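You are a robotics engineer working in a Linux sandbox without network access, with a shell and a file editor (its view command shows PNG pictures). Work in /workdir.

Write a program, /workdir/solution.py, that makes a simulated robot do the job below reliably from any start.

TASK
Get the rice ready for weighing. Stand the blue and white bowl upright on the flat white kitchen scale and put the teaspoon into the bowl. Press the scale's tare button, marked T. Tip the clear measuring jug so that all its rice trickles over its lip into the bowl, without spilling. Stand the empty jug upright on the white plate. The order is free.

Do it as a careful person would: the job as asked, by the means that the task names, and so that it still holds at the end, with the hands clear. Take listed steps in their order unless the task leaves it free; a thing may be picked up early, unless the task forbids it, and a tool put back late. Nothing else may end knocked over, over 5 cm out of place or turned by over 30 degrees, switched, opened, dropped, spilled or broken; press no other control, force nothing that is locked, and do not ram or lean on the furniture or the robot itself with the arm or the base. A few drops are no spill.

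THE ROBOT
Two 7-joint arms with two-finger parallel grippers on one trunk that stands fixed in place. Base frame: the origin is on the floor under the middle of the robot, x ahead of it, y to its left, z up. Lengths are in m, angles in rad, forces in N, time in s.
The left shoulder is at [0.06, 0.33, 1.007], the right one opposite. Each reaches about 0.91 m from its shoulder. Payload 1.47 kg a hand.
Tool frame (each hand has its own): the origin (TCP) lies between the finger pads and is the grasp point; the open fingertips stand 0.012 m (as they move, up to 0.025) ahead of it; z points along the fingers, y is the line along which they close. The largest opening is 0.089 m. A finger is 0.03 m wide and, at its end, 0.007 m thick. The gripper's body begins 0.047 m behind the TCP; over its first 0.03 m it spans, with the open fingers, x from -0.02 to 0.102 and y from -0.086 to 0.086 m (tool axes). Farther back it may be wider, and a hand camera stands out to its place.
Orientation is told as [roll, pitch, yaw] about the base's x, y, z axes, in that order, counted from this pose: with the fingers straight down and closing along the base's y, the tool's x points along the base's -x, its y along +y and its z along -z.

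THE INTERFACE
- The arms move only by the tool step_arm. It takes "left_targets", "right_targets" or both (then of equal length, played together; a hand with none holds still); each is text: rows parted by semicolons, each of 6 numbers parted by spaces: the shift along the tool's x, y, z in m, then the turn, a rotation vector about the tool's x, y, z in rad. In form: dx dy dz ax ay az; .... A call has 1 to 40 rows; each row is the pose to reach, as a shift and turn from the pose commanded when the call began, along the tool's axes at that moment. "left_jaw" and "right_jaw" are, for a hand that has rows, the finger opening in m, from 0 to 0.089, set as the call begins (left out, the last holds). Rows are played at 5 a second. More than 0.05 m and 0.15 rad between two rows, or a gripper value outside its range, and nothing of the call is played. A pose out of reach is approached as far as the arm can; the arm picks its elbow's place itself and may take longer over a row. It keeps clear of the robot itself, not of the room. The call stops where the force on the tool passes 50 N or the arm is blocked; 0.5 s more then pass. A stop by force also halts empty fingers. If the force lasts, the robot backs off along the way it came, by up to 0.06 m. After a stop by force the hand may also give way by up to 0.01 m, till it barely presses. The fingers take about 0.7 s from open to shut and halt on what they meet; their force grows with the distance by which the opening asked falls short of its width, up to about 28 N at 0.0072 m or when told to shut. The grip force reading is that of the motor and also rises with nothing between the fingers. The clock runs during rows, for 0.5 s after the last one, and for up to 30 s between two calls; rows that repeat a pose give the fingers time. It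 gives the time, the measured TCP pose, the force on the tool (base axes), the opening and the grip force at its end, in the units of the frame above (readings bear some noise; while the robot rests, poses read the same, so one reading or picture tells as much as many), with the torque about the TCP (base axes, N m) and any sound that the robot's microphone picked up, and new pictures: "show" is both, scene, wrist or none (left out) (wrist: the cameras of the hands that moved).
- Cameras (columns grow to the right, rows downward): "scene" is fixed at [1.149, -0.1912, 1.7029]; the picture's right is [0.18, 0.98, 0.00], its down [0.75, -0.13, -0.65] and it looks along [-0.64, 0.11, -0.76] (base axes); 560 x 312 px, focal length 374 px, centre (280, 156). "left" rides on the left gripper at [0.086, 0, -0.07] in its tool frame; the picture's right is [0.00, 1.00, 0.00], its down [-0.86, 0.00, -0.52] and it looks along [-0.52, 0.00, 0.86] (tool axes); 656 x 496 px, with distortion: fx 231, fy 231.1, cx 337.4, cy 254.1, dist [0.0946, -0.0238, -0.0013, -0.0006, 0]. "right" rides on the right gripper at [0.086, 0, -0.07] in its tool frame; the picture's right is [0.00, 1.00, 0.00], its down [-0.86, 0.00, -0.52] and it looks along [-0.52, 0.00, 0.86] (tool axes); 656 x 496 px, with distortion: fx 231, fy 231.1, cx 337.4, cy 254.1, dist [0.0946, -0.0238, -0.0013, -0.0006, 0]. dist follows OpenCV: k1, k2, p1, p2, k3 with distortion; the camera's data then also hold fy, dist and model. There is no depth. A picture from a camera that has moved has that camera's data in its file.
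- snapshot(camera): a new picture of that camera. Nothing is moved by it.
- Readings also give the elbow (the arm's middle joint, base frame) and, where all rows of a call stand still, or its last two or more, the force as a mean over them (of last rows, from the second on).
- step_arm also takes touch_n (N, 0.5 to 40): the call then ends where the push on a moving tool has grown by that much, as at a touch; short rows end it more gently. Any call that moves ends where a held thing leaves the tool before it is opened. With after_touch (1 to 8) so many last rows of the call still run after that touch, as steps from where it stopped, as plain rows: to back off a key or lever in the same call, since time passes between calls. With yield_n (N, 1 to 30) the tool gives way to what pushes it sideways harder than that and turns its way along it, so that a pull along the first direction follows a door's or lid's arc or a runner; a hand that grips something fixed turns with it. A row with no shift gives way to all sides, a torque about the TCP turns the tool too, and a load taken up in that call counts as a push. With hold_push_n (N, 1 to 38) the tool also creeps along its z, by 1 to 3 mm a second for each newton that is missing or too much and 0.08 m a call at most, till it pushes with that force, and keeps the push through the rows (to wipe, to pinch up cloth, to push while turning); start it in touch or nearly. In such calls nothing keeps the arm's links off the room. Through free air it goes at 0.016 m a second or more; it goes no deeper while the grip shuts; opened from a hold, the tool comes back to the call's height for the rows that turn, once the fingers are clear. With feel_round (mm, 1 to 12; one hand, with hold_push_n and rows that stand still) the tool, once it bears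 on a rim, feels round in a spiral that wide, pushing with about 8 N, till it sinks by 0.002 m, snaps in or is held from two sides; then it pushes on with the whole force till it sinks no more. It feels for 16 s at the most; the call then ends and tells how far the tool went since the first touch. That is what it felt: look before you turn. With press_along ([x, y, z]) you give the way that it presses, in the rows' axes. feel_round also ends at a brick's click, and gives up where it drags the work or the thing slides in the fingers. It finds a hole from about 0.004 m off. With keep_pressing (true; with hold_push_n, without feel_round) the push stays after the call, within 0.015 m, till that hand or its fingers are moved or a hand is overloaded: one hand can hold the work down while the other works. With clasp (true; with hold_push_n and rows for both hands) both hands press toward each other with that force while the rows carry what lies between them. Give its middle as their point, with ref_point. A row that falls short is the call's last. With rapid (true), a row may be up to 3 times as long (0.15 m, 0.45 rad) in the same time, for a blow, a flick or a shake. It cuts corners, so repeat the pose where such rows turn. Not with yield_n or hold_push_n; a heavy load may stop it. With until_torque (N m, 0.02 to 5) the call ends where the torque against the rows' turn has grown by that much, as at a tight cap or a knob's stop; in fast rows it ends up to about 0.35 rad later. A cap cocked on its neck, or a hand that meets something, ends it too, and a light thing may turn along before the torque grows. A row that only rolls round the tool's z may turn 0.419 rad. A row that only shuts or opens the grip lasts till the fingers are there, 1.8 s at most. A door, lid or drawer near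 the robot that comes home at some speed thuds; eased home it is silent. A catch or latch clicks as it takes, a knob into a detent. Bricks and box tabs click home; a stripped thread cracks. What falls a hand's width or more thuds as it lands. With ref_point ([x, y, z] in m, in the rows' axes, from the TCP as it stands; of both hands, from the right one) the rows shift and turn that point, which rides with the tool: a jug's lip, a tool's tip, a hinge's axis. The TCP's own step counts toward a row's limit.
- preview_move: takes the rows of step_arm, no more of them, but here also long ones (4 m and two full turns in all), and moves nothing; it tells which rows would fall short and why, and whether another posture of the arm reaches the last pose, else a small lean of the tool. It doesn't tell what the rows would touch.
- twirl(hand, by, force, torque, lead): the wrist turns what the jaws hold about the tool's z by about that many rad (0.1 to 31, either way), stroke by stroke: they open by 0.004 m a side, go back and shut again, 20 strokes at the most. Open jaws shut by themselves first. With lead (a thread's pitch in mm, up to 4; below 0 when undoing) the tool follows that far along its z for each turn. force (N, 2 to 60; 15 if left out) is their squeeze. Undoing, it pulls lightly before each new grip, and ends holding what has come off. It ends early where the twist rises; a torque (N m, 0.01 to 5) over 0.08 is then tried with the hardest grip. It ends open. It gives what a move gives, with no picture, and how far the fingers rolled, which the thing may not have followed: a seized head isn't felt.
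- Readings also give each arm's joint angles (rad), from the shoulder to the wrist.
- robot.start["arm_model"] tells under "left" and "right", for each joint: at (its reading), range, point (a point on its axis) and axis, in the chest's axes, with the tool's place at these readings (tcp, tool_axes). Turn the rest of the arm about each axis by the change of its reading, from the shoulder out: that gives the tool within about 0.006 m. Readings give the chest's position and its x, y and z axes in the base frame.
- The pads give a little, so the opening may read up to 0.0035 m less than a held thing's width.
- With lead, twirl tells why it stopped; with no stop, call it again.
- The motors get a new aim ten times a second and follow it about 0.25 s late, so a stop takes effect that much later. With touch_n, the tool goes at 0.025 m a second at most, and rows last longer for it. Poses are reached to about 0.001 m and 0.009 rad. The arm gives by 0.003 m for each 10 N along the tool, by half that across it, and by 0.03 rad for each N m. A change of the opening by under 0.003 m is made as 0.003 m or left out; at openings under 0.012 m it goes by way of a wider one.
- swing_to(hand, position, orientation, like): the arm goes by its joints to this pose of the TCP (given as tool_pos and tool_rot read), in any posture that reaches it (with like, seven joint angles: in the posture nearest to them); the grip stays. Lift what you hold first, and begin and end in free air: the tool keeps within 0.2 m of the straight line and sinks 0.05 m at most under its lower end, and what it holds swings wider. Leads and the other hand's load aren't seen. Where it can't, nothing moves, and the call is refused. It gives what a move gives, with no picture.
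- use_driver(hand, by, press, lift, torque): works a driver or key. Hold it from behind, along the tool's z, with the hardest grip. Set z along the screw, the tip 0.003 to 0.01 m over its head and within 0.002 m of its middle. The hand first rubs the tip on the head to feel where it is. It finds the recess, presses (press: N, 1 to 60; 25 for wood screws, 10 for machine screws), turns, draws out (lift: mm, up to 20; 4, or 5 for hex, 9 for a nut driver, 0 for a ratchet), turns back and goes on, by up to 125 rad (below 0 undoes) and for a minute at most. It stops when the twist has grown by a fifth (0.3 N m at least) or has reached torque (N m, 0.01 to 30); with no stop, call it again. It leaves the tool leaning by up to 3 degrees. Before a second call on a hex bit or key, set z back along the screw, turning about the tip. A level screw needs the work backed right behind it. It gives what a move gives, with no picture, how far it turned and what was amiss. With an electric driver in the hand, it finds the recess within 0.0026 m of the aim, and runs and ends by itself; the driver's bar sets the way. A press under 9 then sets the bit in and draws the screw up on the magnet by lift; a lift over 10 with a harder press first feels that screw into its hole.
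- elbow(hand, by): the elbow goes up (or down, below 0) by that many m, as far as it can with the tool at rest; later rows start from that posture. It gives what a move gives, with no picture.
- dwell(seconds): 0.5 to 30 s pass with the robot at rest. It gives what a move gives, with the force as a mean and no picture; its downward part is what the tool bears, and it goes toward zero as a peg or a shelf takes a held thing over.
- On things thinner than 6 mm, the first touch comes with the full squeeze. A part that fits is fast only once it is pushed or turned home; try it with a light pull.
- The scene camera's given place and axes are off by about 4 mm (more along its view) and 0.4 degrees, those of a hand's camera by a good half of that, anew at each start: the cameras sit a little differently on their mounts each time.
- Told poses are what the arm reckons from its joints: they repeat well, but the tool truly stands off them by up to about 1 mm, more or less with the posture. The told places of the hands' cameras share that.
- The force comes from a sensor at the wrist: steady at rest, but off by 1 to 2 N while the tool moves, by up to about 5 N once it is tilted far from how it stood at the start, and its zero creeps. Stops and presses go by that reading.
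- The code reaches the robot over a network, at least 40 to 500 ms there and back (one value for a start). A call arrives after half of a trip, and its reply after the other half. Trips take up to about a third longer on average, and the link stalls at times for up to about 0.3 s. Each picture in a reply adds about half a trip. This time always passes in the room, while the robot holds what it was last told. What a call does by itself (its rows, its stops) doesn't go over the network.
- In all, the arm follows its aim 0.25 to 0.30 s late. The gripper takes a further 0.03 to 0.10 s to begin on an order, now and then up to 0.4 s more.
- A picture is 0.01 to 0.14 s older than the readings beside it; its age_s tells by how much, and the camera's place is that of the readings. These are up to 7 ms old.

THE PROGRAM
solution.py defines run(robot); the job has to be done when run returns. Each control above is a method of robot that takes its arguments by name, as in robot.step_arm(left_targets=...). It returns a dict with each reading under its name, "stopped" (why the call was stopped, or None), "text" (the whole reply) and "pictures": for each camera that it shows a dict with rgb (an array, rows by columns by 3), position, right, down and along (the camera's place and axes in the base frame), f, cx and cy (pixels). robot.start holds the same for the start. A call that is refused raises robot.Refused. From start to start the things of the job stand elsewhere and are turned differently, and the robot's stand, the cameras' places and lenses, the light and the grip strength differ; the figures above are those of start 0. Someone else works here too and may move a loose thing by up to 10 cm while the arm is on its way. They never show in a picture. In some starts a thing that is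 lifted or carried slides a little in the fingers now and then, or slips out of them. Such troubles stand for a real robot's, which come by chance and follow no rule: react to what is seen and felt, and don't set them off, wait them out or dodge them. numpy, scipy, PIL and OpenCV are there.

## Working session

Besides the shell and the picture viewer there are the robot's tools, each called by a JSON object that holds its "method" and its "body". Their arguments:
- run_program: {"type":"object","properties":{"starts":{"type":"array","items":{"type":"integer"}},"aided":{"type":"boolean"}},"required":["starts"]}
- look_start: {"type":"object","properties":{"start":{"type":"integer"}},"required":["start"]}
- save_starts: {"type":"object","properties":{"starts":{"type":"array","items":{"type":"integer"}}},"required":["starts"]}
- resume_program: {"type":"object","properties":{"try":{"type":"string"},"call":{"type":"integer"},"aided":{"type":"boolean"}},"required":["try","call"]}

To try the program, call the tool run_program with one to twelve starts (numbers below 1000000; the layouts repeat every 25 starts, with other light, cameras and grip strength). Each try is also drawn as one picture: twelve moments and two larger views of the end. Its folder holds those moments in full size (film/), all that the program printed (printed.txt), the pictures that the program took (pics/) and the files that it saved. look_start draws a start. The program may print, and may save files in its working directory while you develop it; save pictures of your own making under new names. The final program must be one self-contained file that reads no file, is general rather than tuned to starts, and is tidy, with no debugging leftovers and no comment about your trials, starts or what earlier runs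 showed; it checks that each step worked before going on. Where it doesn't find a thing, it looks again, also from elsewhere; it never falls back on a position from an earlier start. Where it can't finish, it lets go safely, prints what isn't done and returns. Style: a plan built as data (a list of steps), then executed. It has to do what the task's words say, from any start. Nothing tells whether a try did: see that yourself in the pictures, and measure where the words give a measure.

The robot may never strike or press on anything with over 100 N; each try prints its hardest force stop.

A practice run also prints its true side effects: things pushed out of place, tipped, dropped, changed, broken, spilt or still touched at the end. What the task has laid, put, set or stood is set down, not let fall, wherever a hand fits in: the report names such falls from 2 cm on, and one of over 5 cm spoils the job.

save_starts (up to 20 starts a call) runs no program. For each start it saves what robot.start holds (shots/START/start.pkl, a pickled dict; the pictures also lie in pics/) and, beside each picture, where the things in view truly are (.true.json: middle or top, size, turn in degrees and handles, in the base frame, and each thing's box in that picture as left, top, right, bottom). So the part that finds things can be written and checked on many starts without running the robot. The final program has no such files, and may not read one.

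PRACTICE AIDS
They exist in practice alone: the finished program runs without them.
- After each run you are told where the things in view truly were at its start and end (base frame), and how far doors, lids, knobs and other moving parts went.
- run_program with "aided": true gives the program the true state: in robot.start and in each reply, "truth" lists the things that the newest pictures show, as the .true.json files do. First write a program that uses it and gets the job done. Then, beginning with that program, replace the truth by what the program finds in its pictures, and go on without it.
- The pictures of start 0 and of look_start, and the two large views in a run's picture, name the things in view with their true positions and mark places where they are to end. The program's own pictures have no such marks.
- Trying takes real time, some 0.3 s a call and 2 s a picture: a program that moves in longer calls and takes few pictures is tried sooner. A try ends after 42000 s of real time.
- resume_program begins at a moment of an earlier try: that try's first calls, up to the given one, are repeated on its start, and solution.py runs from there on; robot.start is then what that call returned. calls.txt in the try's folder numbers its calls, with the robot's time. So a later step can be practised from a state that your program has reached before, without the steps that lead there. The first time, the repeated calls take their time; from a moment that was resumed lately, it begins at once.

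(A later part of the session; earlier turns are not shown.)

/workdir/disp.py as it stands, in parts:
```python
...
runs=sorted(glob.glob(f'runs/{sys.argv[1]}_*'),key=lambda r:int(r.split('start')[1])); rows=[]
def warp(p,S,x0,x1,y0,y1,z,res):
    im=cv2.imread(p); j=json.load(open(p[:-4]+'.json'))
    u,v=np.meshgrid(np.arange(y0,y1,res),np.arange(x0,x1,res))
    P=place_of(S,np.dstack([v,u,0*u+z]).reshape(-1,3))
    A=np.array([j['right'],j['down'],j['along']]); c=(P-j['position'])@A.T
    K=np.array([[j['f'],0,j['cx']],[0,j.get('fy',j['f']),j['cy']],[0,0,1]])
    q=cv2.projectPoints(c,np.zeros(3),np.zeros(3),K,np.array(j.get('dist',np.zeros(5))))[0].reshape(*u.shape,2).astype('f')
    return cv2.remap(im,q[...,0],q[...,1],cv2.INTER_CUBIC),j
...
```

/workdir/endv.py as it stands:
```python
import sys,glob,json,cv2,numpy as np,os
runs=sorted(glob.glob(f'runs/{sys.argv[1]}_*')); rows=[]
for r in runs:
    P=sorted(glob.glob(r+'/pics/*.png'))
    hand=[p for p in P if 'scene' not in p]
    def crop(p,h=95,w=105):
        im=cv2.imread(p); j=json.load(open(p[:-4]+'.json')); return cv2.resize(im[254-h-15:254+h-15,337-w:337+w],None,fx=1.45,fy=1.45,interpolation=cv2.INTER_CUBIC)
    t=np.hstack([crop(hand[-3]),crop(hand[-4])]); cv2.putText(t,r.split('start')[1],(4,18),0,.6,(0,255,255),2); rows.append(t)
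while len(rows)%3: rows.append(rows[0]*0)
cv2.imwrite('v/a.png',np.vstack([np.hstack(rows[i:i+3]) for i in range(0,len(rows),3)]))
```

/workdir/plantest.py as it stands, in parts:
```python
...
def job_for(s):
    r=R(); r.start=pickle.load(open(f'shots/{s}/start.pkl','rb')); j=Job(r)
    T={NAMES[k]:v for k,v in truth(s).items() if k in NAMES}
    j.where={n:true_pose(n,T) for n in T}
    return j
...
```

View /workdir/v/a.png

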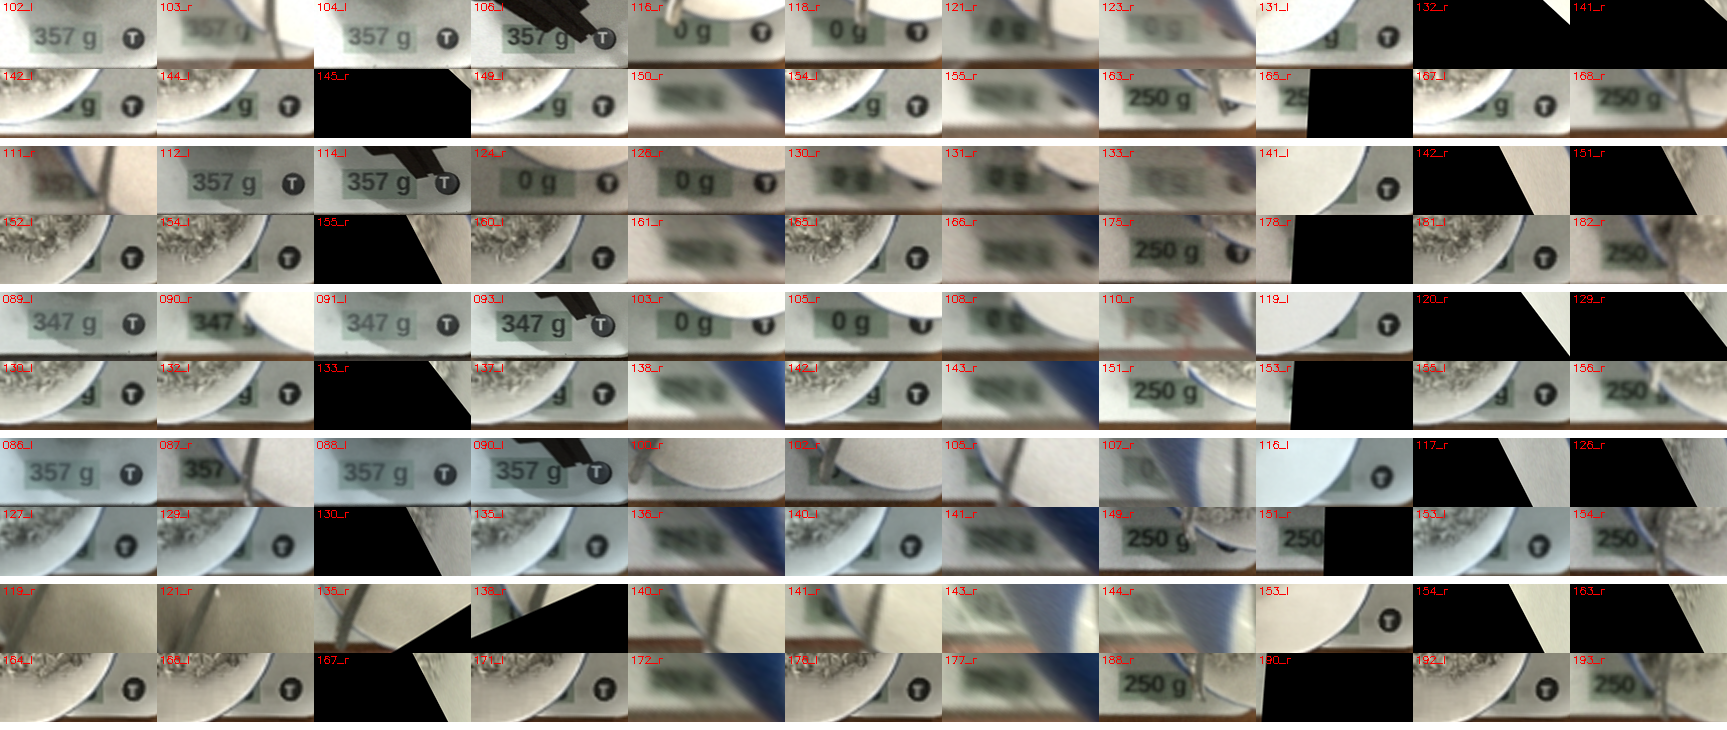

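```bash
cd /workdir; for f in $(ls runs/*/trace.txt); do n=$(grep -c "press_tare/feel" $f); [ $n -gt 0 ] && echo $f $n $(grep "press_tare/feel" $f | grep -o " f\[[^]]*\]\|click" | tr -d '\n'); done | tail -70; for s in 028_start4007 028_start4009 029_start4019 029_start4021 029_start4022; do echo $s; grep -n "" runs/$s/calls.txt | awk -F: '{print $2}' | awk '{printf "%s ", substr($4,1,2)}' | cut -c150-420; echo; done
```

```text
runs/006_start10/trace.txt 1 f[-0.1, -0.8, 3.5]click
runs/006_start16/trace.txt 1 f[-1.7, 0.0, 3.6]click
runs/006_start3/trace.txt 1 f[-1.3, 0.8, 4.1]click
runs/006_start7/trace.txt 1 f[-1.5, -0.2, 2.4]click
runs/007_start1/trace.txt 1 f[-1.3, 0.3, 4.0]click
runs/007_start4/trace.txt 1 f[-1.4, 0.2, 2.9]click
runs/007_start5/trace.txt 1 f[1.0, -0.3, 3.6]click
runs/008_start11/trace.txt 1 f[-1.6, 0.4, 3.6]click
runs/008_start12/trace.txt 1 f[-2.4, -0.2, 4.1]click
runs/008_start13/trace.txt 1 f[-0.8, 0.6, 4.1]click
runs/008_start14/trace.txt 1 f[-0.8, 0.8, 3.6]click
runs/008_start15/trace.txt 1 f[-0.5, 0.6, 3.1]click
runs/008_start17/trace.txt 1 f[1.9, -0.9, 2.4]click
runs/008_start18/trace.txt 1 f[-1.0, -0.1, 3.2]click
runs/008_start4/trace.txt 1 f[-1.1, 0.3, 3.1]click
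runs/008_start5/trace.txt 1 f[-1.0, 0.2, 3.9]click
runs/008_start9/trace.txt 1 f[-1.2, 0.9, 5.1]click
runs/012_start0/trace.txt 1 f[-0.1, 0.7, 4.1]click
runs/012_start10/trace.txt 1 f[-1.1, -0.4, 4.5]click
runs/012_start11/trace.txt 1 f[-1.9, 0.5, 4.2]click
runs/012_start19/trace.txt 1 f[-1.6, 0.3, 2.7]click
runs/012_start20/trace.txt 1 f[0.3, 1.1, 4.0]click
runs/012_start21/trace.txt 1 f[-1.3, 0.1, 3.8]click
runs/012_start22/trace.txt 1 f[-1.5, 0.5, 3.8]click
runs/012_start23/trace.txt 1 f[-1.5, 0.6, 3.2]click
runs/012_start6/trace.txt 1 f[-0.2, 1.1, 3.1]click
runs/012_start7/trace.txt 1 f[0.4, -0.1, 2.1]click
runs/012_start8/trace.txt 1 f[-1.2, 0.8, 3.2]click
runs/013_start20/trace.txt 1 f[-0.8, 0.4, 4.0]click
runs/015_start24/trace.txt 1 f[-0.2, -0.8, 3.6]click
runs/015_start26/trace.txt 1 f[-2.1, 0.9, 3.9]click
runs/015_start28/trace.txt 1 f[0.5, 0.5, 4.1]click
runs/015_start29/trace.txt 1 f[-2.1, 1.1, 4.1]click
runs/015_start30/trace.txt 1 f[-2.8, 1.1, 3.4]click
runs/015_start31/trace.txt 1 f[-0.9, 1.5, 4.0]click
runs/015_start32/trace.txt 1 f[-1.3, -0.2, 4.2]click
runs/015_start33/trace.txt 1 f[-0.8, 2.0, 1.5]click
runs/015_start34/trace.txt 1 f[-3.3, 1.4, 6.4]click
runs/015_start35/trace.txt 1 f[-2.0, 1.1, 4.7]click
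runs/015_start36/trace.txt 1 f[-1.9, 0.6, 3.4]click
runs/015_start37/trace.txt 1 f[-0.2, 0.4, 2.9]click
runs/017_start1403/trace.txt 1 f[-2.2, 0.7, 4.3]click
runs/017_start1706/trace.txt 1 f[-0.4, 1.2, 4.4]click
runs/017_start2009/trace.txt 1 f[-1.0, 0.1, 4.0]click
runs/017_start2110/trace.txt 1 f[-2.0, -0.5, 2.9]click
runs/020_start2009/trace.txt 1 f[-0.9, -0.5, 3.5]click
runs/021_start112/trace.txt 1 f[-1.7, -0.1, 4.4]click
runs/021_start113/trace.txt 1 f[-1.3, 0.0, 3.3]click
runs/021_start114/trace.txt 1 f[-0.1, 0.7, 3.9]click
runs/021_start115/trace.txt 1 f[-11.3, 5.7, 21.5]click
runs/021_start116/trace.txt 1 f[-0.7, -0.5, 3.6]click
runs/021_start117/trace.txt 1 f[-2.4, 0.5, 3.7]click
runs/021_start118/trace.txt 1 f[-1.0, 1.0, 3.2]click
runs/021_start119/trace.txt 1 f[-0.8, 0.1, 5.4]click
runs/021_start120/trace.txt 1 f[-1.3, 0.3, 3.9]click
runs/021_start121/trace.txt 1 f[-0.9, 1.0, 4.2]click
runs/021_start122/trace.txt 1 f[-1.9, 0.8, 4.9]click
runs/021_start123/trace.txt 1 f[-0.6, 0.9, 3.4]click
028_start4007
 sn sw sw sn sw sn sw sn sn sn sn st sn st st st st sn sn sn st st sn sn sn st st st st sw sw sn sn sn sn sw sn sn sn sn st sn st st st st st sw sw sn sw sn sw sn st sn st st st st st sn sn sn st st st st dw st sn sn sn sn sn st st sn sn sn st st sn sn sn st st st st st 

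028_start4009
 st st st sn sn sn st st sn sn sn st st st st sw sn sn sn sn sw sn sn sn sn st sn st st st st st sw sw sn sw sn sw sn st sn st st st st st st st sw st st sw sn sw sw sn sw sw sn st sn st st st st st sn sn sn st st st st dw st sn sn sn sn sn st st st sn sn sn st st sn sn 

029_start4019
 sn st st st st st st st st sw sn sw sn sw sn sn sn sn st sn st st st st sn sn sn st st sn sn sn st st st st sw sn sn sn sn sw sn sn sn sn st sn st st st st st sw sw sn sw sn sw sw sn sn st sn st st st st st sn sn sn st st st st dw st sn sn sn sn sn st st st sn sn sn st 

029_start4021
 sn st sn st st st st st sn sn sn st st sn sn sn st st st st sw sn sn sn sn sw sn sn sn sn st sn st st st st st sw sw sn sw sn sw sn st sn st st st st st sn sn sn st st st st dw st sn sn sn sn sn st st sn sn sn st st sn sn sn st st st st st sw sn sw sn sw sn sn 

029_start4022
 sn st st st st sn sn sn st st sn sn sn st st st st sw sn sn sn sn sw sn sn sn sn st sn st st st st st sw sw sn sw sn sw sn st sn st st st st st sn sn sn st st st st dw st sn sn sn sn sn st st st sn sn sn st st sn sn sn st st st st st sw sn sw sn sw sn sn 
```

```bash
cd /workdir; for s in 028_start4010 028_start4011 029_start4017 029_start4023; do echo $s; awk '{printf "%s:%s:%s ", $1,$2,substr($4,1,2)}' runs/$s/calls.txt | cut -c100-900; echo; ls runs/$s/pics | grep png | sed -n 1,34p | tr '\n' ' '; echo; done
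```

```text
028_start4010
:28.3:sw 12:28.5:sn 13:30.6:sw 14:30.8:sn 15:33.6:sw 16:33.8:sn 17:34.1:sn 18:34.5:sn 19:34.9:sn 20:37.5:st 21:37.7:sn 22:41.6:st 23:43.3:st 24:45.1:st 25:47.2:st 26:49.2:st 27:50.9:st 28:53.6:sw 29:53.8:sn 30:55.9:sw 31:56.1:sn 32:60.0:sw 33:60.2:sn 34:60.5:sn 35:60.9:sn 36:61.3:sn 37:63.9:st 38:64.1:sn 39:68.0:st 40:70.5:st 41:73.1:st 42:76.8:st 43:77.0:sn 44:77.3:sn 45:77.7:sn 46:81.0:st 47:81.2:sn 48:81.5:sn 49:81.9:sn 50:84.6:st 51:86.8:st 52:88.7:st 53:90.5:st 54:93.2:sw 55:93.4:sn 56:95.2:sw 57:95.4:sn 58:96.7:sw 59:96.9:sn 60:101.7:sw 61:101.9:sn 62:102.2:sn 63:102.6:sn 64:103.1:sn 65:106.0:st 66:106.2:sn 67:106.6:sn 68:110.2:st 69:111.7:st 70:113.5:st 71:117.4:st 72:117.6:sn 73:118.0:sn 74:118.3:sn 75:120.4:st 76:122.6:st 77:122.8:sn 78:123.2:sn 79:123.5:sn 80:125.4:st 81:127.3:st 

000_left.png 000_right.png 000_scene.png 004_left.png 005_right.png 006_scene.png 008_right.png 010_right.png 014_left.png 016_left.png 019_scene.png 020_left.png 021_right.png 022_left.png 024_left.png 035_left.png 037_left.png 040_scene.png 041_left.png 042_right.png 043_left.png 045_left.png 052_scene.png 053_left.png 054_right.png 056_scene.png 057_left.png 058_right.png 066_left.png 068_left.png 070_left.png 073_scene.png 074_left.png 075_right.png 
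028_start4011
:29.9:sw 12:30.2:sn 13:32.5:sw 14:32.8:sn 15:35.0:sw 16:35.4:sn 17:35.9:sn 18:36.4:sn 19:37.0:sn 20:39.7:st 21:40.0:sn 22:44.1:st 23:46.0:st 24:47.8:st 25:50.1:st 26:52.2:st 27:54.0:st 28:56.1:sw 29:56.4:sn 30:58.7:sw 31:59.0:sn 32:62.2:sw 33:62.5:sn 34:63.1:sn 35:63.6:sn 36:64.2:sn 37:67.0:st 38:67.3:sn 39:71.4:st 40:74.0:st 41:76.7:st 42:81.4:st 43:81.7:sn 44:82.2:sn 45:82.8:sn 46:86.2:st 47:86.5:sn 48:87.0:sn 49:87.6:sn 50:90.7:st 51:92.9:st 52:95.0:st 53:96.9:st 54:99.6:sw 55:100.0:sn 56:102.1:sw 57:102.4:sn 58:104.0:sw 59:104.3:sn 60:112.1:sw 61:112.4:sn 62:112.9:sn 63:113.4:sn 64:114.0:sn 65:117.1:st 66:117.5:sn 67:121.2:st 68:122.8:st 69:124.9:st 70:130.9:st 71:133.6:st 72:133.9:sn 73:134.4:sn 74:134.9:sn 75:137.3:st 76:139.6:st 77:140.0:sn 78:140.5:sn 79:141.0:sn 80:143.0:st 81:145.

000_left.png 000_right.png 000_scene.png 004_left.png 005_right.png 006_scene.png 008_right.png 010_right.png 014_left.png 016_left.png 019_scene.png 020_left.png 021_right.png 022_left.png 024_left.png 035_left.png 037_left.png 040_scene.png 041_left.png 042_right.png 043_left.png 045_left.png 052_scene.png 053_left.png 054_right.png 056_scene.png 057_left.png 058_right.png 066_left.png 068_left.png 070_left.png 073_scene.png 074_left.png 075_right.png 
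029_start4017
:31.8:sw 12:32.3:sn 13:35.6:sw 14:35.9:sn 15:38.8:sw 16:39.1:sn 17:39.6:sn 18:40.1:sn 19:40.6:sn 20:43.2:st 21:43.5:sn 22:47.7:st 23:49.5:st 24:51.4:st 25:53.6:st 26:55.6:st 27:57.5:st 28:60.4:sw 29:60.7:sn 30:64.0:sw 31:64.3:sn 32:67.5:sw 33:67.8:sn 34:68.3:sn 35:68.8:sn 36:69.3:sn 37:72.0:st 38:72.2:sn 39:76.3:st 40:78.1:st 41:80.1:st 42:83.8:st 43:84.2:sn 44:84.7:sn 45:85.2:sn 46:88.8:st 47:89.1:sn 48:89.5:sn 49:90.0:sn 50:93.0:st 51:95.2:st 52:97.2:st 53:99.1:st 54:102.0:sw 55:102.3:sn 56:104.5:sw 57:104.8:sn 58:106.5:sw 59:106.8:sn 60:112.9:sw 61:113.2:sn 62:113.7:sn 63:114.1:sn 64:114.7:sn 65:117.7:st 66:118.0:sn 67:121.7:st 68:123.6:st 69:126.2:st 70:131.4:st 71:131.8:sn 72:132.2:sn 73:132.7:sn 74:135.6:st 75:137.9:st 76:138.2:sn 77:138.6:sn 78:139.1:sn 79:141.0:st 80:143.9:st 81:146

000_left.png 000_right.png 000_scene.png 004_left.png 005_right.png 006_scene.png 008_right.png 011_right.png 015_left.png 017_left.png 020_scene.png 021_left.png 022_right.png 023_left.png 025_left.png 036_left.png 038_left.png 041_scene.png 042_left.png 043_right.png 044_left.png 046_left.png 053_scene.png 054_left.png 055_right.png 057_scene.png 058_left.png 059_right.png 067_left.png 069_left.png 071_left.png 074_scene.png 075_left.png 076_right.png 
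029_start4023
:27.6:sw 12:27.8:sn 13:30.6:sw 14:30.8:sn 15:34.5:sw 16:34.8:sn 17:35.1:sn 18:35.6:sn 19:36.1:sn 20:38.8:st 21:39.2:sn 22:43.1:st 23:44.9:st 24:46.7:st 25:48.0:st 26:50.1:st 27:51.9:st 28:54.0:st 29:56.0:st 30:57.8:st 31:60.5:sw 32:60.8:sn 33:63.5:sw 34:63.7:sn 35:67.5:sw 36:67.7:sn 37:68.1:sn 38:68.6:sn 39:69.1:sn 40:71.6:st 41:71.8:sn 42:75.7:st 43:77.5:st 44:79.3:st 45:82.8:st 46:83.1:sn 47:83.4:sn 48:83.8:sn 49:87.2:st 50:87.5:sn 51:87.8:sn 52:88.2:sn 53:90.8:st 54:93.0:st 55:95.0:st 56:96.7:st 57:99.4:sw 58:99.7:sn 59:101.2:sw 60:101.4:sn 61:102.8:sw 62:103.0:sn 63:109.1:sw 64:109.3:sn 65:109.7:sn 66:110.0:sn 67:110.4:sn 68:113.4:st 69:113.6:sn 70:117.2:st 71:119.0:st 72:120.7:st 73:126.5:st 74:127.5:st 75:127.7:sn 76:128.1:sn 77:128.4:sn 78:130.5:st 79:132.7:st 80:132.9:sn 81:133.3:sn

000_left.png 000_right.png 000_scene.png 004_left.png 005_right.png 006_scene.png 008_right.png 010_right.png 014_left.png 016_left.png 019_scene.png 020_left.png 021_right.png 022_left.png 024_left.png 038_left.png 041_left.png 043_scene.png 044_left.png 045_right.png 046_left.png 048_left.png 055_scene.png 056_left.png 057_right.png 059_scene.png 060_left.png 061_right.png 069_left.png 071_left.png 073_left.png 076_scene.png 077_left.png 078_right.png 
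```

```bash
cd /workdir; python3 - <<'E'
import cv2,numpy as np
S={'028_start4010':['019_scene','024_left','040_scene','045_left'],'028_start4011':['019_scene','024_left','040_scene','045_left'],'029_start4017':['020_scene','025_left','041_scene','046_left'],'029_start4023':['019_scene','024_left','043_scene','048_left']}
rows=[]
for r,ps in S.items():
    ims=[cv2.imread(f'runs/{r}/pics/{p}.png') for p in ps]
    t=np.hstack([cv2.resize(i,(int(i.shape[1]*280/i.shape[0]),280)) for i in ims]); cv2.putText(t,r,(4,18),0,.6,(0,255,255),2); rows.append(t)
cv2.imwrite('v/a.png',np.vstack(rows))
E
```

```text
(no output)
```

View /workdir/v/a.png

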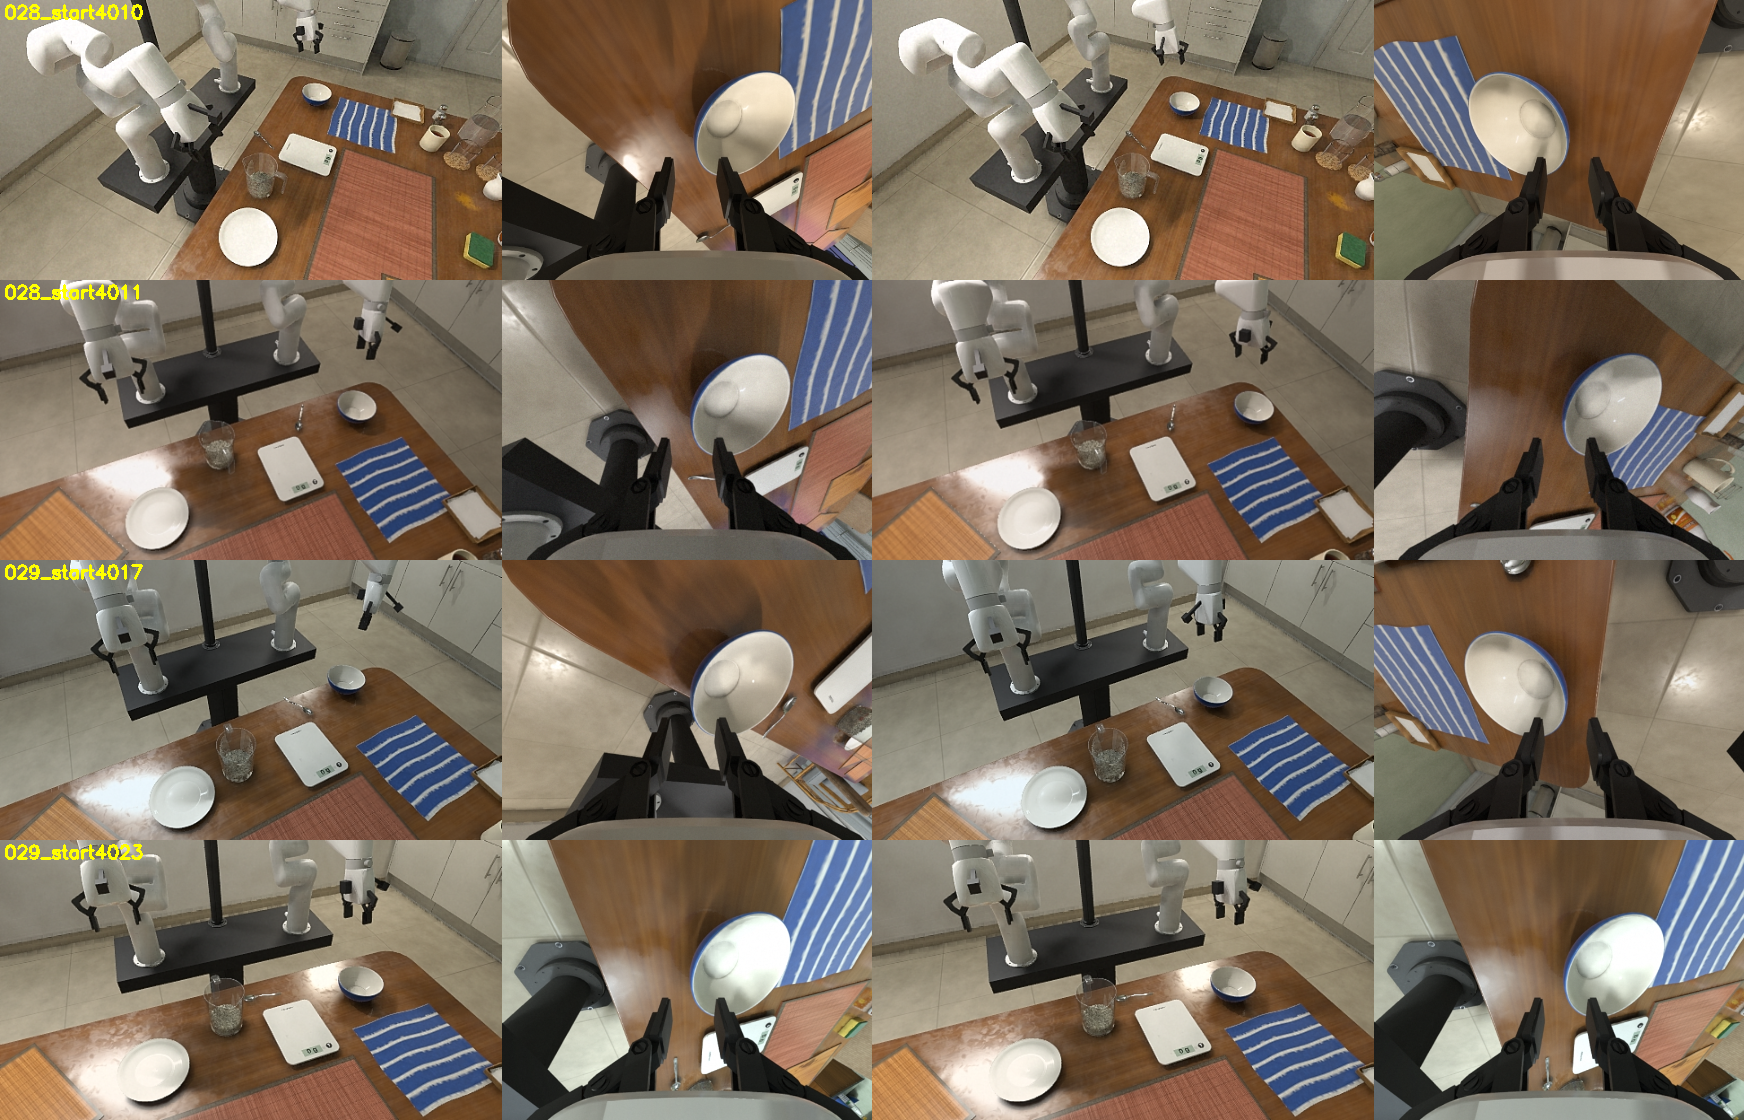

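{"method": "run_program", "body": {"starts": [4024,5049,5103,5206,5308,5410,5514,5617,5718,5820,5923,6001]}}

```text
start 4024: the program ran to its end; ended at 240 s after 150 calls; force stops 0; side effects: none; picture: runs/030_start4024/film.png
truly, at the start (base frame, m): cereal bowl middle [0.599, 0.277, 0.794], turned 83.0 degrees; kitchen scale pan top [0.702, 0.07, 0.778], turned 90.0 degrees; teaspoon middle [0.52, 0.006, 0.767], turned -132.0 degrees; kitchen scale tare button middle [0.806, 0.125, 0.779], slid to -0.0 (shut 0.0, open 0.002); measuring jug middle [0.731, -0.119, 0.832], turned -155.0 degrees; side plate middle [0.703, -0.393, 0.77], turned -92.0 degrees
truly, at the end (base frame, m): cereal bowl middle [0.703, 0.068, 0.812], turned 66.0 degrees; kitchen scale pan top [0.702, 0.07, 0.778], turned 90.0 degrees; teaspoon middle [0.721, 0.049, 0.824], turned 135.0 degrees; kitchen scale tare button middle [0.806, 0.125, 0.779], slid to -0.0 (shut 0.0, open 0.002); measuring jug middle [0.69, -0.386, 0.839], turned 149.0 degrees; side plate middle [0.703, -0.393, 0.77], turned -92.0 degrees
truly, parts that move: kitchen scale tare button slides from 0 (shut) to 2 (open) mm: -0 at the start, -0 to 1.5 on the way, -0 at the end

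start 5049: the program ran to its end; ended at 287 s after 150 calls; force stops 0; side effects: none; picture: runs/030_start5049/film.png
truly, at the start (base frame, m): cereal bowl middle [0.599, 0.277, 0.794], turned 83.0 degrees; kitchen scale pan top [0.702, 0.07, 0.778], turned 90.0 degrees; teaspoon middle [0.52, 0.006, 0.767], turned -132.0 degrees; kitchen scale tare button middle [0.806, 0.125, 0.779], slid to -0.0 (shut 0.0, open 0.002); measuring jug middle [0.731, -0.119, 0.832], turned -155.0 degrees; side plate middle [0.703, -0.393, 0.77], turned -92.0 degrees
truly, at the end (base frame, m): cereal bowl middle [0.703, 0.068, 0.812], turned 65.0 degrees; kitchen scale pan top [0.702, 0.07, 0.778], turned 90.0 degrees; teaspoon middle [0.721, 0.05, 0.824], turned 134.0 degrees; kitchen scale tare button middle [0.806, 0.125, 0.779], slid to -0.0 (shut 0.0, open 0.002); measuring jug middle [0.693, -0.389, 0.839], turned 146.0 degrees; side plate middle [0.703, -0.393, 0.77], turned -92.0 degrees
truly, parts that move: kitchen scale tare button slides from 0 (shut) to 2 (open) mm: -0 at the start, -0 to 1.5 on the way, -0 at the end

start 5103: the program ran to its end; ended at 269 s after 150 calls; force stops 0; side effects: none; picture: runs/030_start5103/film.png
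truly, at the start (base frame, m): cereal bowl middle [0.598, 0.45, 0.794], turned 167.0 degrees; kitchen scale pan top [0.652, 0.07, 0.778], turned 90.0 degrees; teaspoon middle [0.492, -0.004, 0.767], turned -81.0 degrees; kitchen scale tare button middle [0.756, 0.125, 0.779], slid to -0.0 (shut 0.0, open 0.002); measuring jug middle [0.698, -0.131, 0.832], turned 7.0 degrees; side plate middle [0.504, -0.335, 0.77], turned -98.0 degrees
truly, at the end (base frame, m): cereal bowl middle [0.654, 0.07, 0.812], turned 132.0 degrees; kitchen scale pan top [0.652, 0.07, 0.778], turned 90.0 degrees; teaspoon middle [0.666, 0.046, 0.825], turned 119.0 degrees; kitchen scale tare button middle [0.756, 0.125, 0.779], slid to -0.0 (shut 0.0, open 0.002); measuring jug middle [0.488, -0.333, 0.839], turned 160.0 degrees; side plate middle [0.504, -0.335, 0.77], turned -98.0 degrees
truly, parts that move: kitchen scale tare button slides from 0 (shut) to 2 (open) mm: -0 at the start, -0 to 2 on the way, -0 at the end

start 5206: the program ran to its end; ended at 242 s after 154 calls; force stops 0; side effects: none; picture: runs/030_start5206/film.png
truly, at the start (base frame, m): cereal bowl middle [0.572, 0.206, 0.794], turned -178.0 degrees; kitchen scale pan top [0.652, 0.02, 0.778], turned 90.0 degrees; teaspoon middle [0.449, 0.201, 0.767], turned -103.0 degrees; kitchen scale tare button middle [0.756, 0.075, 0.779], slid to -0.0 (shut 0.0, open 0.002); measuring jug middle [0.588, -0.186, 0.832], turned -9.0 degrees; side plate middle [0.652, -0.428, 0.77], turned -95.0 degrees
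truly, at the end (base frame, m): cereal bowl middle [0.656, 0.018, 0.812], turned 168.0 degrees; kitchen scale pan top [0.652, 0.02, 0.778], turned 90.0 degrees; teaspoon middle [0.669, -0.008, 0.825], turned 119.0 degrees; kitchen scale tare button middle [0.756, 0.075, 0.779], slid to -0.0 (shut 0.0, open 0.002); measuring jug middle [0.638, -0.422, 0.839], turned 149.0 degrees; side plate middle [0.652, -0.428, 0.77], turned -95.0 degrees
truly, parts that move: kitchen scale tare button slides from 0 (shut) to 2 (open) mm: -0 at the start, -0 to 1.9 on the way, -0 at the end

start 5308: the program ran to its end; ended at 262 s after 150 calls; force stops 0; side effects: none; picture: runs/030_start5308/film.png
truly, at the start (base frame, m): cereal bowl middle [0.535, 0.523, 0.794], turned -176.0 degrees; kitchen scale pan top [0.652, 0.12, 0.778], turned 90.0 degrees; teaspoon middle [0.458, -0.052, 0.767], turned -22.0 degrees; kitchen scale tare button middle [0.756, 0.175, 0.779], slid to -0.0 (shut 0.0, open 0.002); measuring jug middle [0.635, -0.1, 0.832], turned 180.0 degrees; side plate middle [0.625, -0.324, 0.77], turned 77.0 degrees
truly, at the end (base frame, m): cereal bowl middle [0.656, 0.121, 0.812], turned 136.0 degrees; kitchen scale pan top [0.652, 0.12, 0.778], turned 90.0 degrees; teaspoon middle [0.674, 0.1, 0.825], turned 136.0 degrees; kitchen scale tare button middle [0.756, 0.175, 0.779], slid to -0.0 (shut 0.0, open 0.002); measuring jug middle [0.614, -0.319, 0.839], turned 151.0 degrees; side plate middle [0.625, -0.324, 0.77], turned 77.0 degrees
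truly, parts that move: kitchen scale tare button slides from 0 (shut) to 2 (open) mm: -0 at the start, -0 to 2 on the way, -0 at the end
stand the bowl on the scale: the bowl does not show where it was seen

start 5410: the program ran to its end; ended at 252 s after 151 calls; force stops 0; side effects: none; picture: runs/030_start5410/film.png
truly, at the start (base frame, m): cereal bowl middle [0.544, 0.388, 0.794], turned -86.0 degrees; kitchen scale pan top [0.602, 0.02, 0.778], turned 90.0 degrees; teaspoon middle [0.413, 0.016, 0.767], turned 156.0 degrees; kitchen scale tare button middle [0.706, 0.075, 0.779], slid to -0.0 (shut 0.0, open 0.002); measuring jug middle [0.514, -0.22, 0.832], turned 1.0 degrees; side plate middle [0.544, -0.417, 0.77], turned -171.0 degrees
truly, at the end (base frame, m): cereal bowl middle [0.605, 0.017, 0.812], turned -123.0 degrees; kitchen scale pan top [0.602, 0.02, 0.778], turned 90.0 degrees; teaspoon middle [0.618, -0.005, 0.824], turned 120.0 degrees; kitchen scale tare button middle [0.706, 0.075, 0.779], slid to -0.0 (shut 0.0, open 0.002); measuring jug middle [0.53, -0.411, 0.839], turned 150.0 degrees; side plate middle [0.544, -0.417, 0.77], turned -171.0 degrees
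truly, parts that move: kitchen scale tare button slides from 0 (shut) to 2 (open) mm: -0 at the start, -0 to 2 on the way, -0 at the end

start 5514: the program ran to its end; ended at 250 s after 154 calls; force stops 0; side effects: none; picture: runs/030_start5514/film.png
truly, at the start (base frame, m): cereal bowl middle [0.5, 0.434, 0.794], turned -43.0 degrees; kitchen scale pan top [0.652, 0.02, 0.778], turned 90.0 degrees; teaspoon middle [0.447, -0.216, 0.767], turned -78.0 degrees; kitchen scale tare button middle [0.756, 0.075, 0.779], slid to -0.0 (shut 0.0, open 0.002); measuring jug middle [0.694, -0.184, 0.832], turned 12.0 degrees; side plate middle [0.672, -0.405, 0.77], turned 4.0 degrees
truly, at the end (base frame, m): cereal bowl middle [0.653, 0.018, 0.812], turned -87.0 degrees; kitchen scale pan top [0.652, 0.02, 0.778], turned 90.0 degrees; teaspoon middle [0.673, -0.002, 0.825], turned 135.0 degrees; kitchen scale tare button middle [0.756, 0.075, 0.779], slid to -0.0 (shut 0.0, open 0.002); measuring jug middle [0.66, -0.394, 0.839], turned 150.0 degrees; side plate middle [0.672, -0.405, 0.77], turned 4.0 degrees
truly, parts that move: kitchen scale tare button slides from 0 (shut) to 2 (open) mm: -0 at the start, -0 to 2 on the way, -0 at the end
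pour the rice into the bowl: the right hand fell short of its pose

start 5617: the program ran to its end; ended at 242 s after 135 calls; force stops 0; side effects: none; picture: runs/030_start5617/film.png
truly, at the start (base frame, m): cereal bowl middle [0.463, 0.379, 0.794], turned -93.0 degrees; kitchen scale pan top [0.652, 0.07, 0.778], turned 90.0 degrees; teaspoon middle [0.464, 0.154, 0.767], turned 22.0 degrees; kitchen scale tare button middle [0.756, 0.125, 0.779], slid to -0.0 (shut 0.0, open 0.002); measuring jug middle [0.594, -0.176, 0.832], turned 174.0 degrees; side plate middle [0.625, -0.371, 0.77], turned -82.0 degrees
truly, at the end (base frame, m): cereal bowl middle [0.652, 0.067, 0.812], turned -121.0 degrees; kitchen scale pan top [0.652, 0.07, 0.778], turned 90.0 degrees; teaspoon middle [0.674, 0.047, 0.825], turned 136.0 degrees; kitchen scale tare button middle [0.756, 0.125, 0.779], slid to -0.0 (shut 0.0, open 0.002); measuring jug middle [0.613, -0.38, 0.839], turned 152.0 degrees; side plate middle [0.625, -0.371, 0.77], turned -82.0 degrees
truly, parts that move: kitchen scale tare button slides from 0 (shut) to 2 (open) mm: -0 at the start, -0 to 1.2 on the way, -0 at the end

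start 5718: the program ran to its end; ended at 230 s after 152 calls; force stops 0; side effects: none; picture: runs/030_start5718/film.png
truly, at the start (base frame, m): cereal bowl middle [0.426, 0.366, 0.794], turned -173.0 degrees; kitchen scale pan top [0.602, 0.12, 0.778], turned 90.0 degrees; teaspoon middle [0.423, 0.132, 0.767], turned 177.0 degrees; kitchen scale tare button middle [0.706, 0.175, 0.779], slid to -0.0 (shut 0.0, open 0.002); measuring jug middle [0.52, -0.071, 0.832], turned 12.0 degrees; side plate middle [0.54, -0.304, 0.77], turned 16.0 degrees
truly, at the end (base frame, m): cereal bowl middle [0.603, 0.116, 0.812], turned 158.0 degrees; kitchen scale pan top [0.602, 0.12, 0.778], turned 90.0 degrees; teaspoon middle [0.629, 0.115, 0.824], turned 179.0 degrees; kitchen scale tare button middle [0.706, 0.175, 0.779], slid to -0.0 (shut 0.0, open 0.002); measuring jug middle [0.527, -0.303, 0.839], turned 158.0 degrees; side plate middle [0.54, -0.304, 0.77], turned 16.0 degrees
truly, parts that move: kitchen scale tare button slides from 0 (shut) to 2 (open) mm: -0 at the start, -0 to 2 on the way, -0 at the end

start 5820: the program ran to its end; ended at 245 s after 151 calls; force stops 0; side effects: none; picture: runs/030_start5820/film.png
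truly, at the start (base frame, m): cereal bowl middle [0.552, 0.535, 0.794], turned 109.0 degrees; kitchen scale pan top [0.652, 0.12, 0.778], turned 90.0 degrees; teaspoon middle [0.512, 0.283, 0.767], turned 154.0 degrees; kitchen scale tare button middle [0.756, 0.175, 0.779], slid to -0.0 (shut 0.0, open 0.002); measuring jug middle [0.489, -0.111, 0.832], turned -7.0 degrees; side plate middle [0.65, -0.3, 0.77], turned 180.0 degrees
truly, at the end (base frame, m): cereal bowl middle [0.653, 0.119, 0.812], turned 67.0 degrees; kitchen scale pan top [0.652, 0.12, 0.778], turned 90.0 degrees; teaspoon middle [0.665, 0.096, 0.824], turned 120.0 degrees; kitchen scale tare button middle [0.756, 0.175, 0.779], slid to -0.0 (shut 0.0, open 0.002); measuring jug middle [0.638, -0.299, 0.839], turned 147.0 degrees; side plate middle [0.65, -0.3, 0.77], turned 180.0 degrees
truly, parts that move: kitchen scale tare button slides from 0 (shut) to 2 (open) mm: -0 at the start, -0 to 1.8 on the way, -0 at the end

start 5923: the program ran to its end; ended at 209 s after 134 calls; force stops 0; side effects: none; picture: runs/030_start5923/film.png
truly, at the start (base frame, m): cereal bowl middle [0.537, 0.333, 0.794], turned 172.0 degrees; kitchen scale pan top [0.602, 0.07, 0.778], turned 90.0 degrees; teaspoon middle [0.439, 0.016, 0.767], turned -94.0 degrees; kitchen scale tare button middle [0.706, 0.125, 0.779], slid to -0.0 (shut 0.0, open 0.002); measuring jug middle [0.495, -0.135, 0.832], turned -176.0 degrees; side plate middle [0.608, -0.374, 0.77], turned 14.0 degrees
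truly, at the end (base frame, m): cereal bowl middle [0.604, 0.07, 0.812], turned 147.0 degrees; kitchen scale pan top [0.602, 0.07, 0.778], turned 90.0 degrees; teaspoon middle [0.618, 0.048, 0.825], turned 120.0 degrees; kitchen scale tare button middle [0.706, 0.125, 0.779], slid to -0.0 (shut 0.0, open 0.002); measuring jug middle [0.593, -0.367, 0.839], turned 147.0 degrees; side plate middle [0.608, -0.374, 0.77], turned 14.0 degrees
truly, parts that move: kitchen scale tare button slides from 0 (shut) to 2 (open) mm: -0 at the start, -0 to 2 on the way, -0 at the end

start 6001: the program ran to its end; ended at 216 s after 135 calls; force stops 0; side effects: none; picture: runs/030_start6001/film.png
truly, at the start (base frame, m): cereal bowl middle [0.62, 0.404, 0.794], turned -91.0 degrees; kitchen scale pan top [0.652, 0.07, 0.778], turned 90.0 degrees; teaspoon middle [0.454, 0.229, 0.767], turned -106.0 degrees; kitchen scale tare button middle [0.756, 0.125, 0.779], slid to -0.0 (shut 0.0, open 0.002); measuring jug middle [0.667, -0.124, 0.832], turned 158.0 degrees; side plate middle [0.679, -0.38, 0.77], turned -88.0 degrees
truly, at the end (base frame, m): cereal bowl middle [0.655, 0.069, 0.812], turned -123.0 degrees; kitchen scale pan top [0.652, 0.07, 0.778], turned 90.0 degrees; teaspoon middle [0.668, 0.047, 0.824], turned 119.0 degrees; kitchen scale tare button middle [0.756, 0.125, 0.779], slid to -0.0 (shut 0.0, open 0.002); measuring jug middle [0.667, -0.376, 0.839], turned 151.0 degrees; side plate middle [0.679, -0.38, 0.77], turned -88.0 degrees
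truly, parts that move: kitchen scale tare button slides from 0 (shut) to 2 (open) mm: -0 at the start, -0 to 1.7 on the way, -0 at the end
```

```bash
cd /workdir; cmp solution.py final_v3.py && cmp solution.py runs/030_start6001/solution.py && echo same; python3 endv.py 030; cp v/a.png v/end030.png
cat > disp3.py <<'E'
import sys,glob,json,cv2,numpy as np,os
from plantest import job_for
from dev import *
src=open('disp.py').read(); exec(src[src.index('def warp'):src.index('for r in runs')])
runs=sorted(sum([glob.glob(f'runs/{a}_*') for a in sys.argv[1:]],[]),key=lambda r:int(r.split('start')[1])); rows=[]
for r in runs:
    s=int(r.split('start')[1]); S=job_for(s%25).where['scale']
    P=sorted([p for p in glob.glob(r+'/pics/*.png') if 'scene' not in p],key=lambda p:int(os.path.basename(p).split('_')[0]))
    d=np.vstack([cv2.resize(warp(p,S,.06,.115,-.05,.075,.018,.0008)[0],(150,75)) for p in (P[-4],P[-1])])
    t=np.hstack([d,cv2.resize(warp(P[-2],S,-.14,.12,-.13,.13,.06,.0012)[0],(150,150))]); cv2.putText(t,str(s),(154,14),0,.5,(0,255,255),2); rows.append(t)
cv2.imwrite('v/a.png',np.vstack([np.hstack(rows[i:i+6]) for i in range(0,len(rows),6)]))
E
python3 disp3.py 028 029 030; cp v/a.png v/disp_all.png; cat runs/0{28,29,30}_*/printed.txt | sed 's/row [0-9]*/row N/' | sort | uniq -c
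```

```text
same
      1 pour the rice into the bowl: the right hand fell short of its pose
      5 put the teaspoon into the bowl: stopped in row N (left hand): the held thing left the tool; the commanded pose is now the measured one
      1 put the teaspoon into the bowl: the spoon does not show where it was seen
      1 put the teaspoon into the bowl: the spoon is not in the fingers
      2 stand the bowl on the scale: the bowl does not show where it was seen
      3 stand the bowl on the scale: the bowl is not in the fingers
      1 stand the bowl on the scale: the bowl is slipping from the fingers
```

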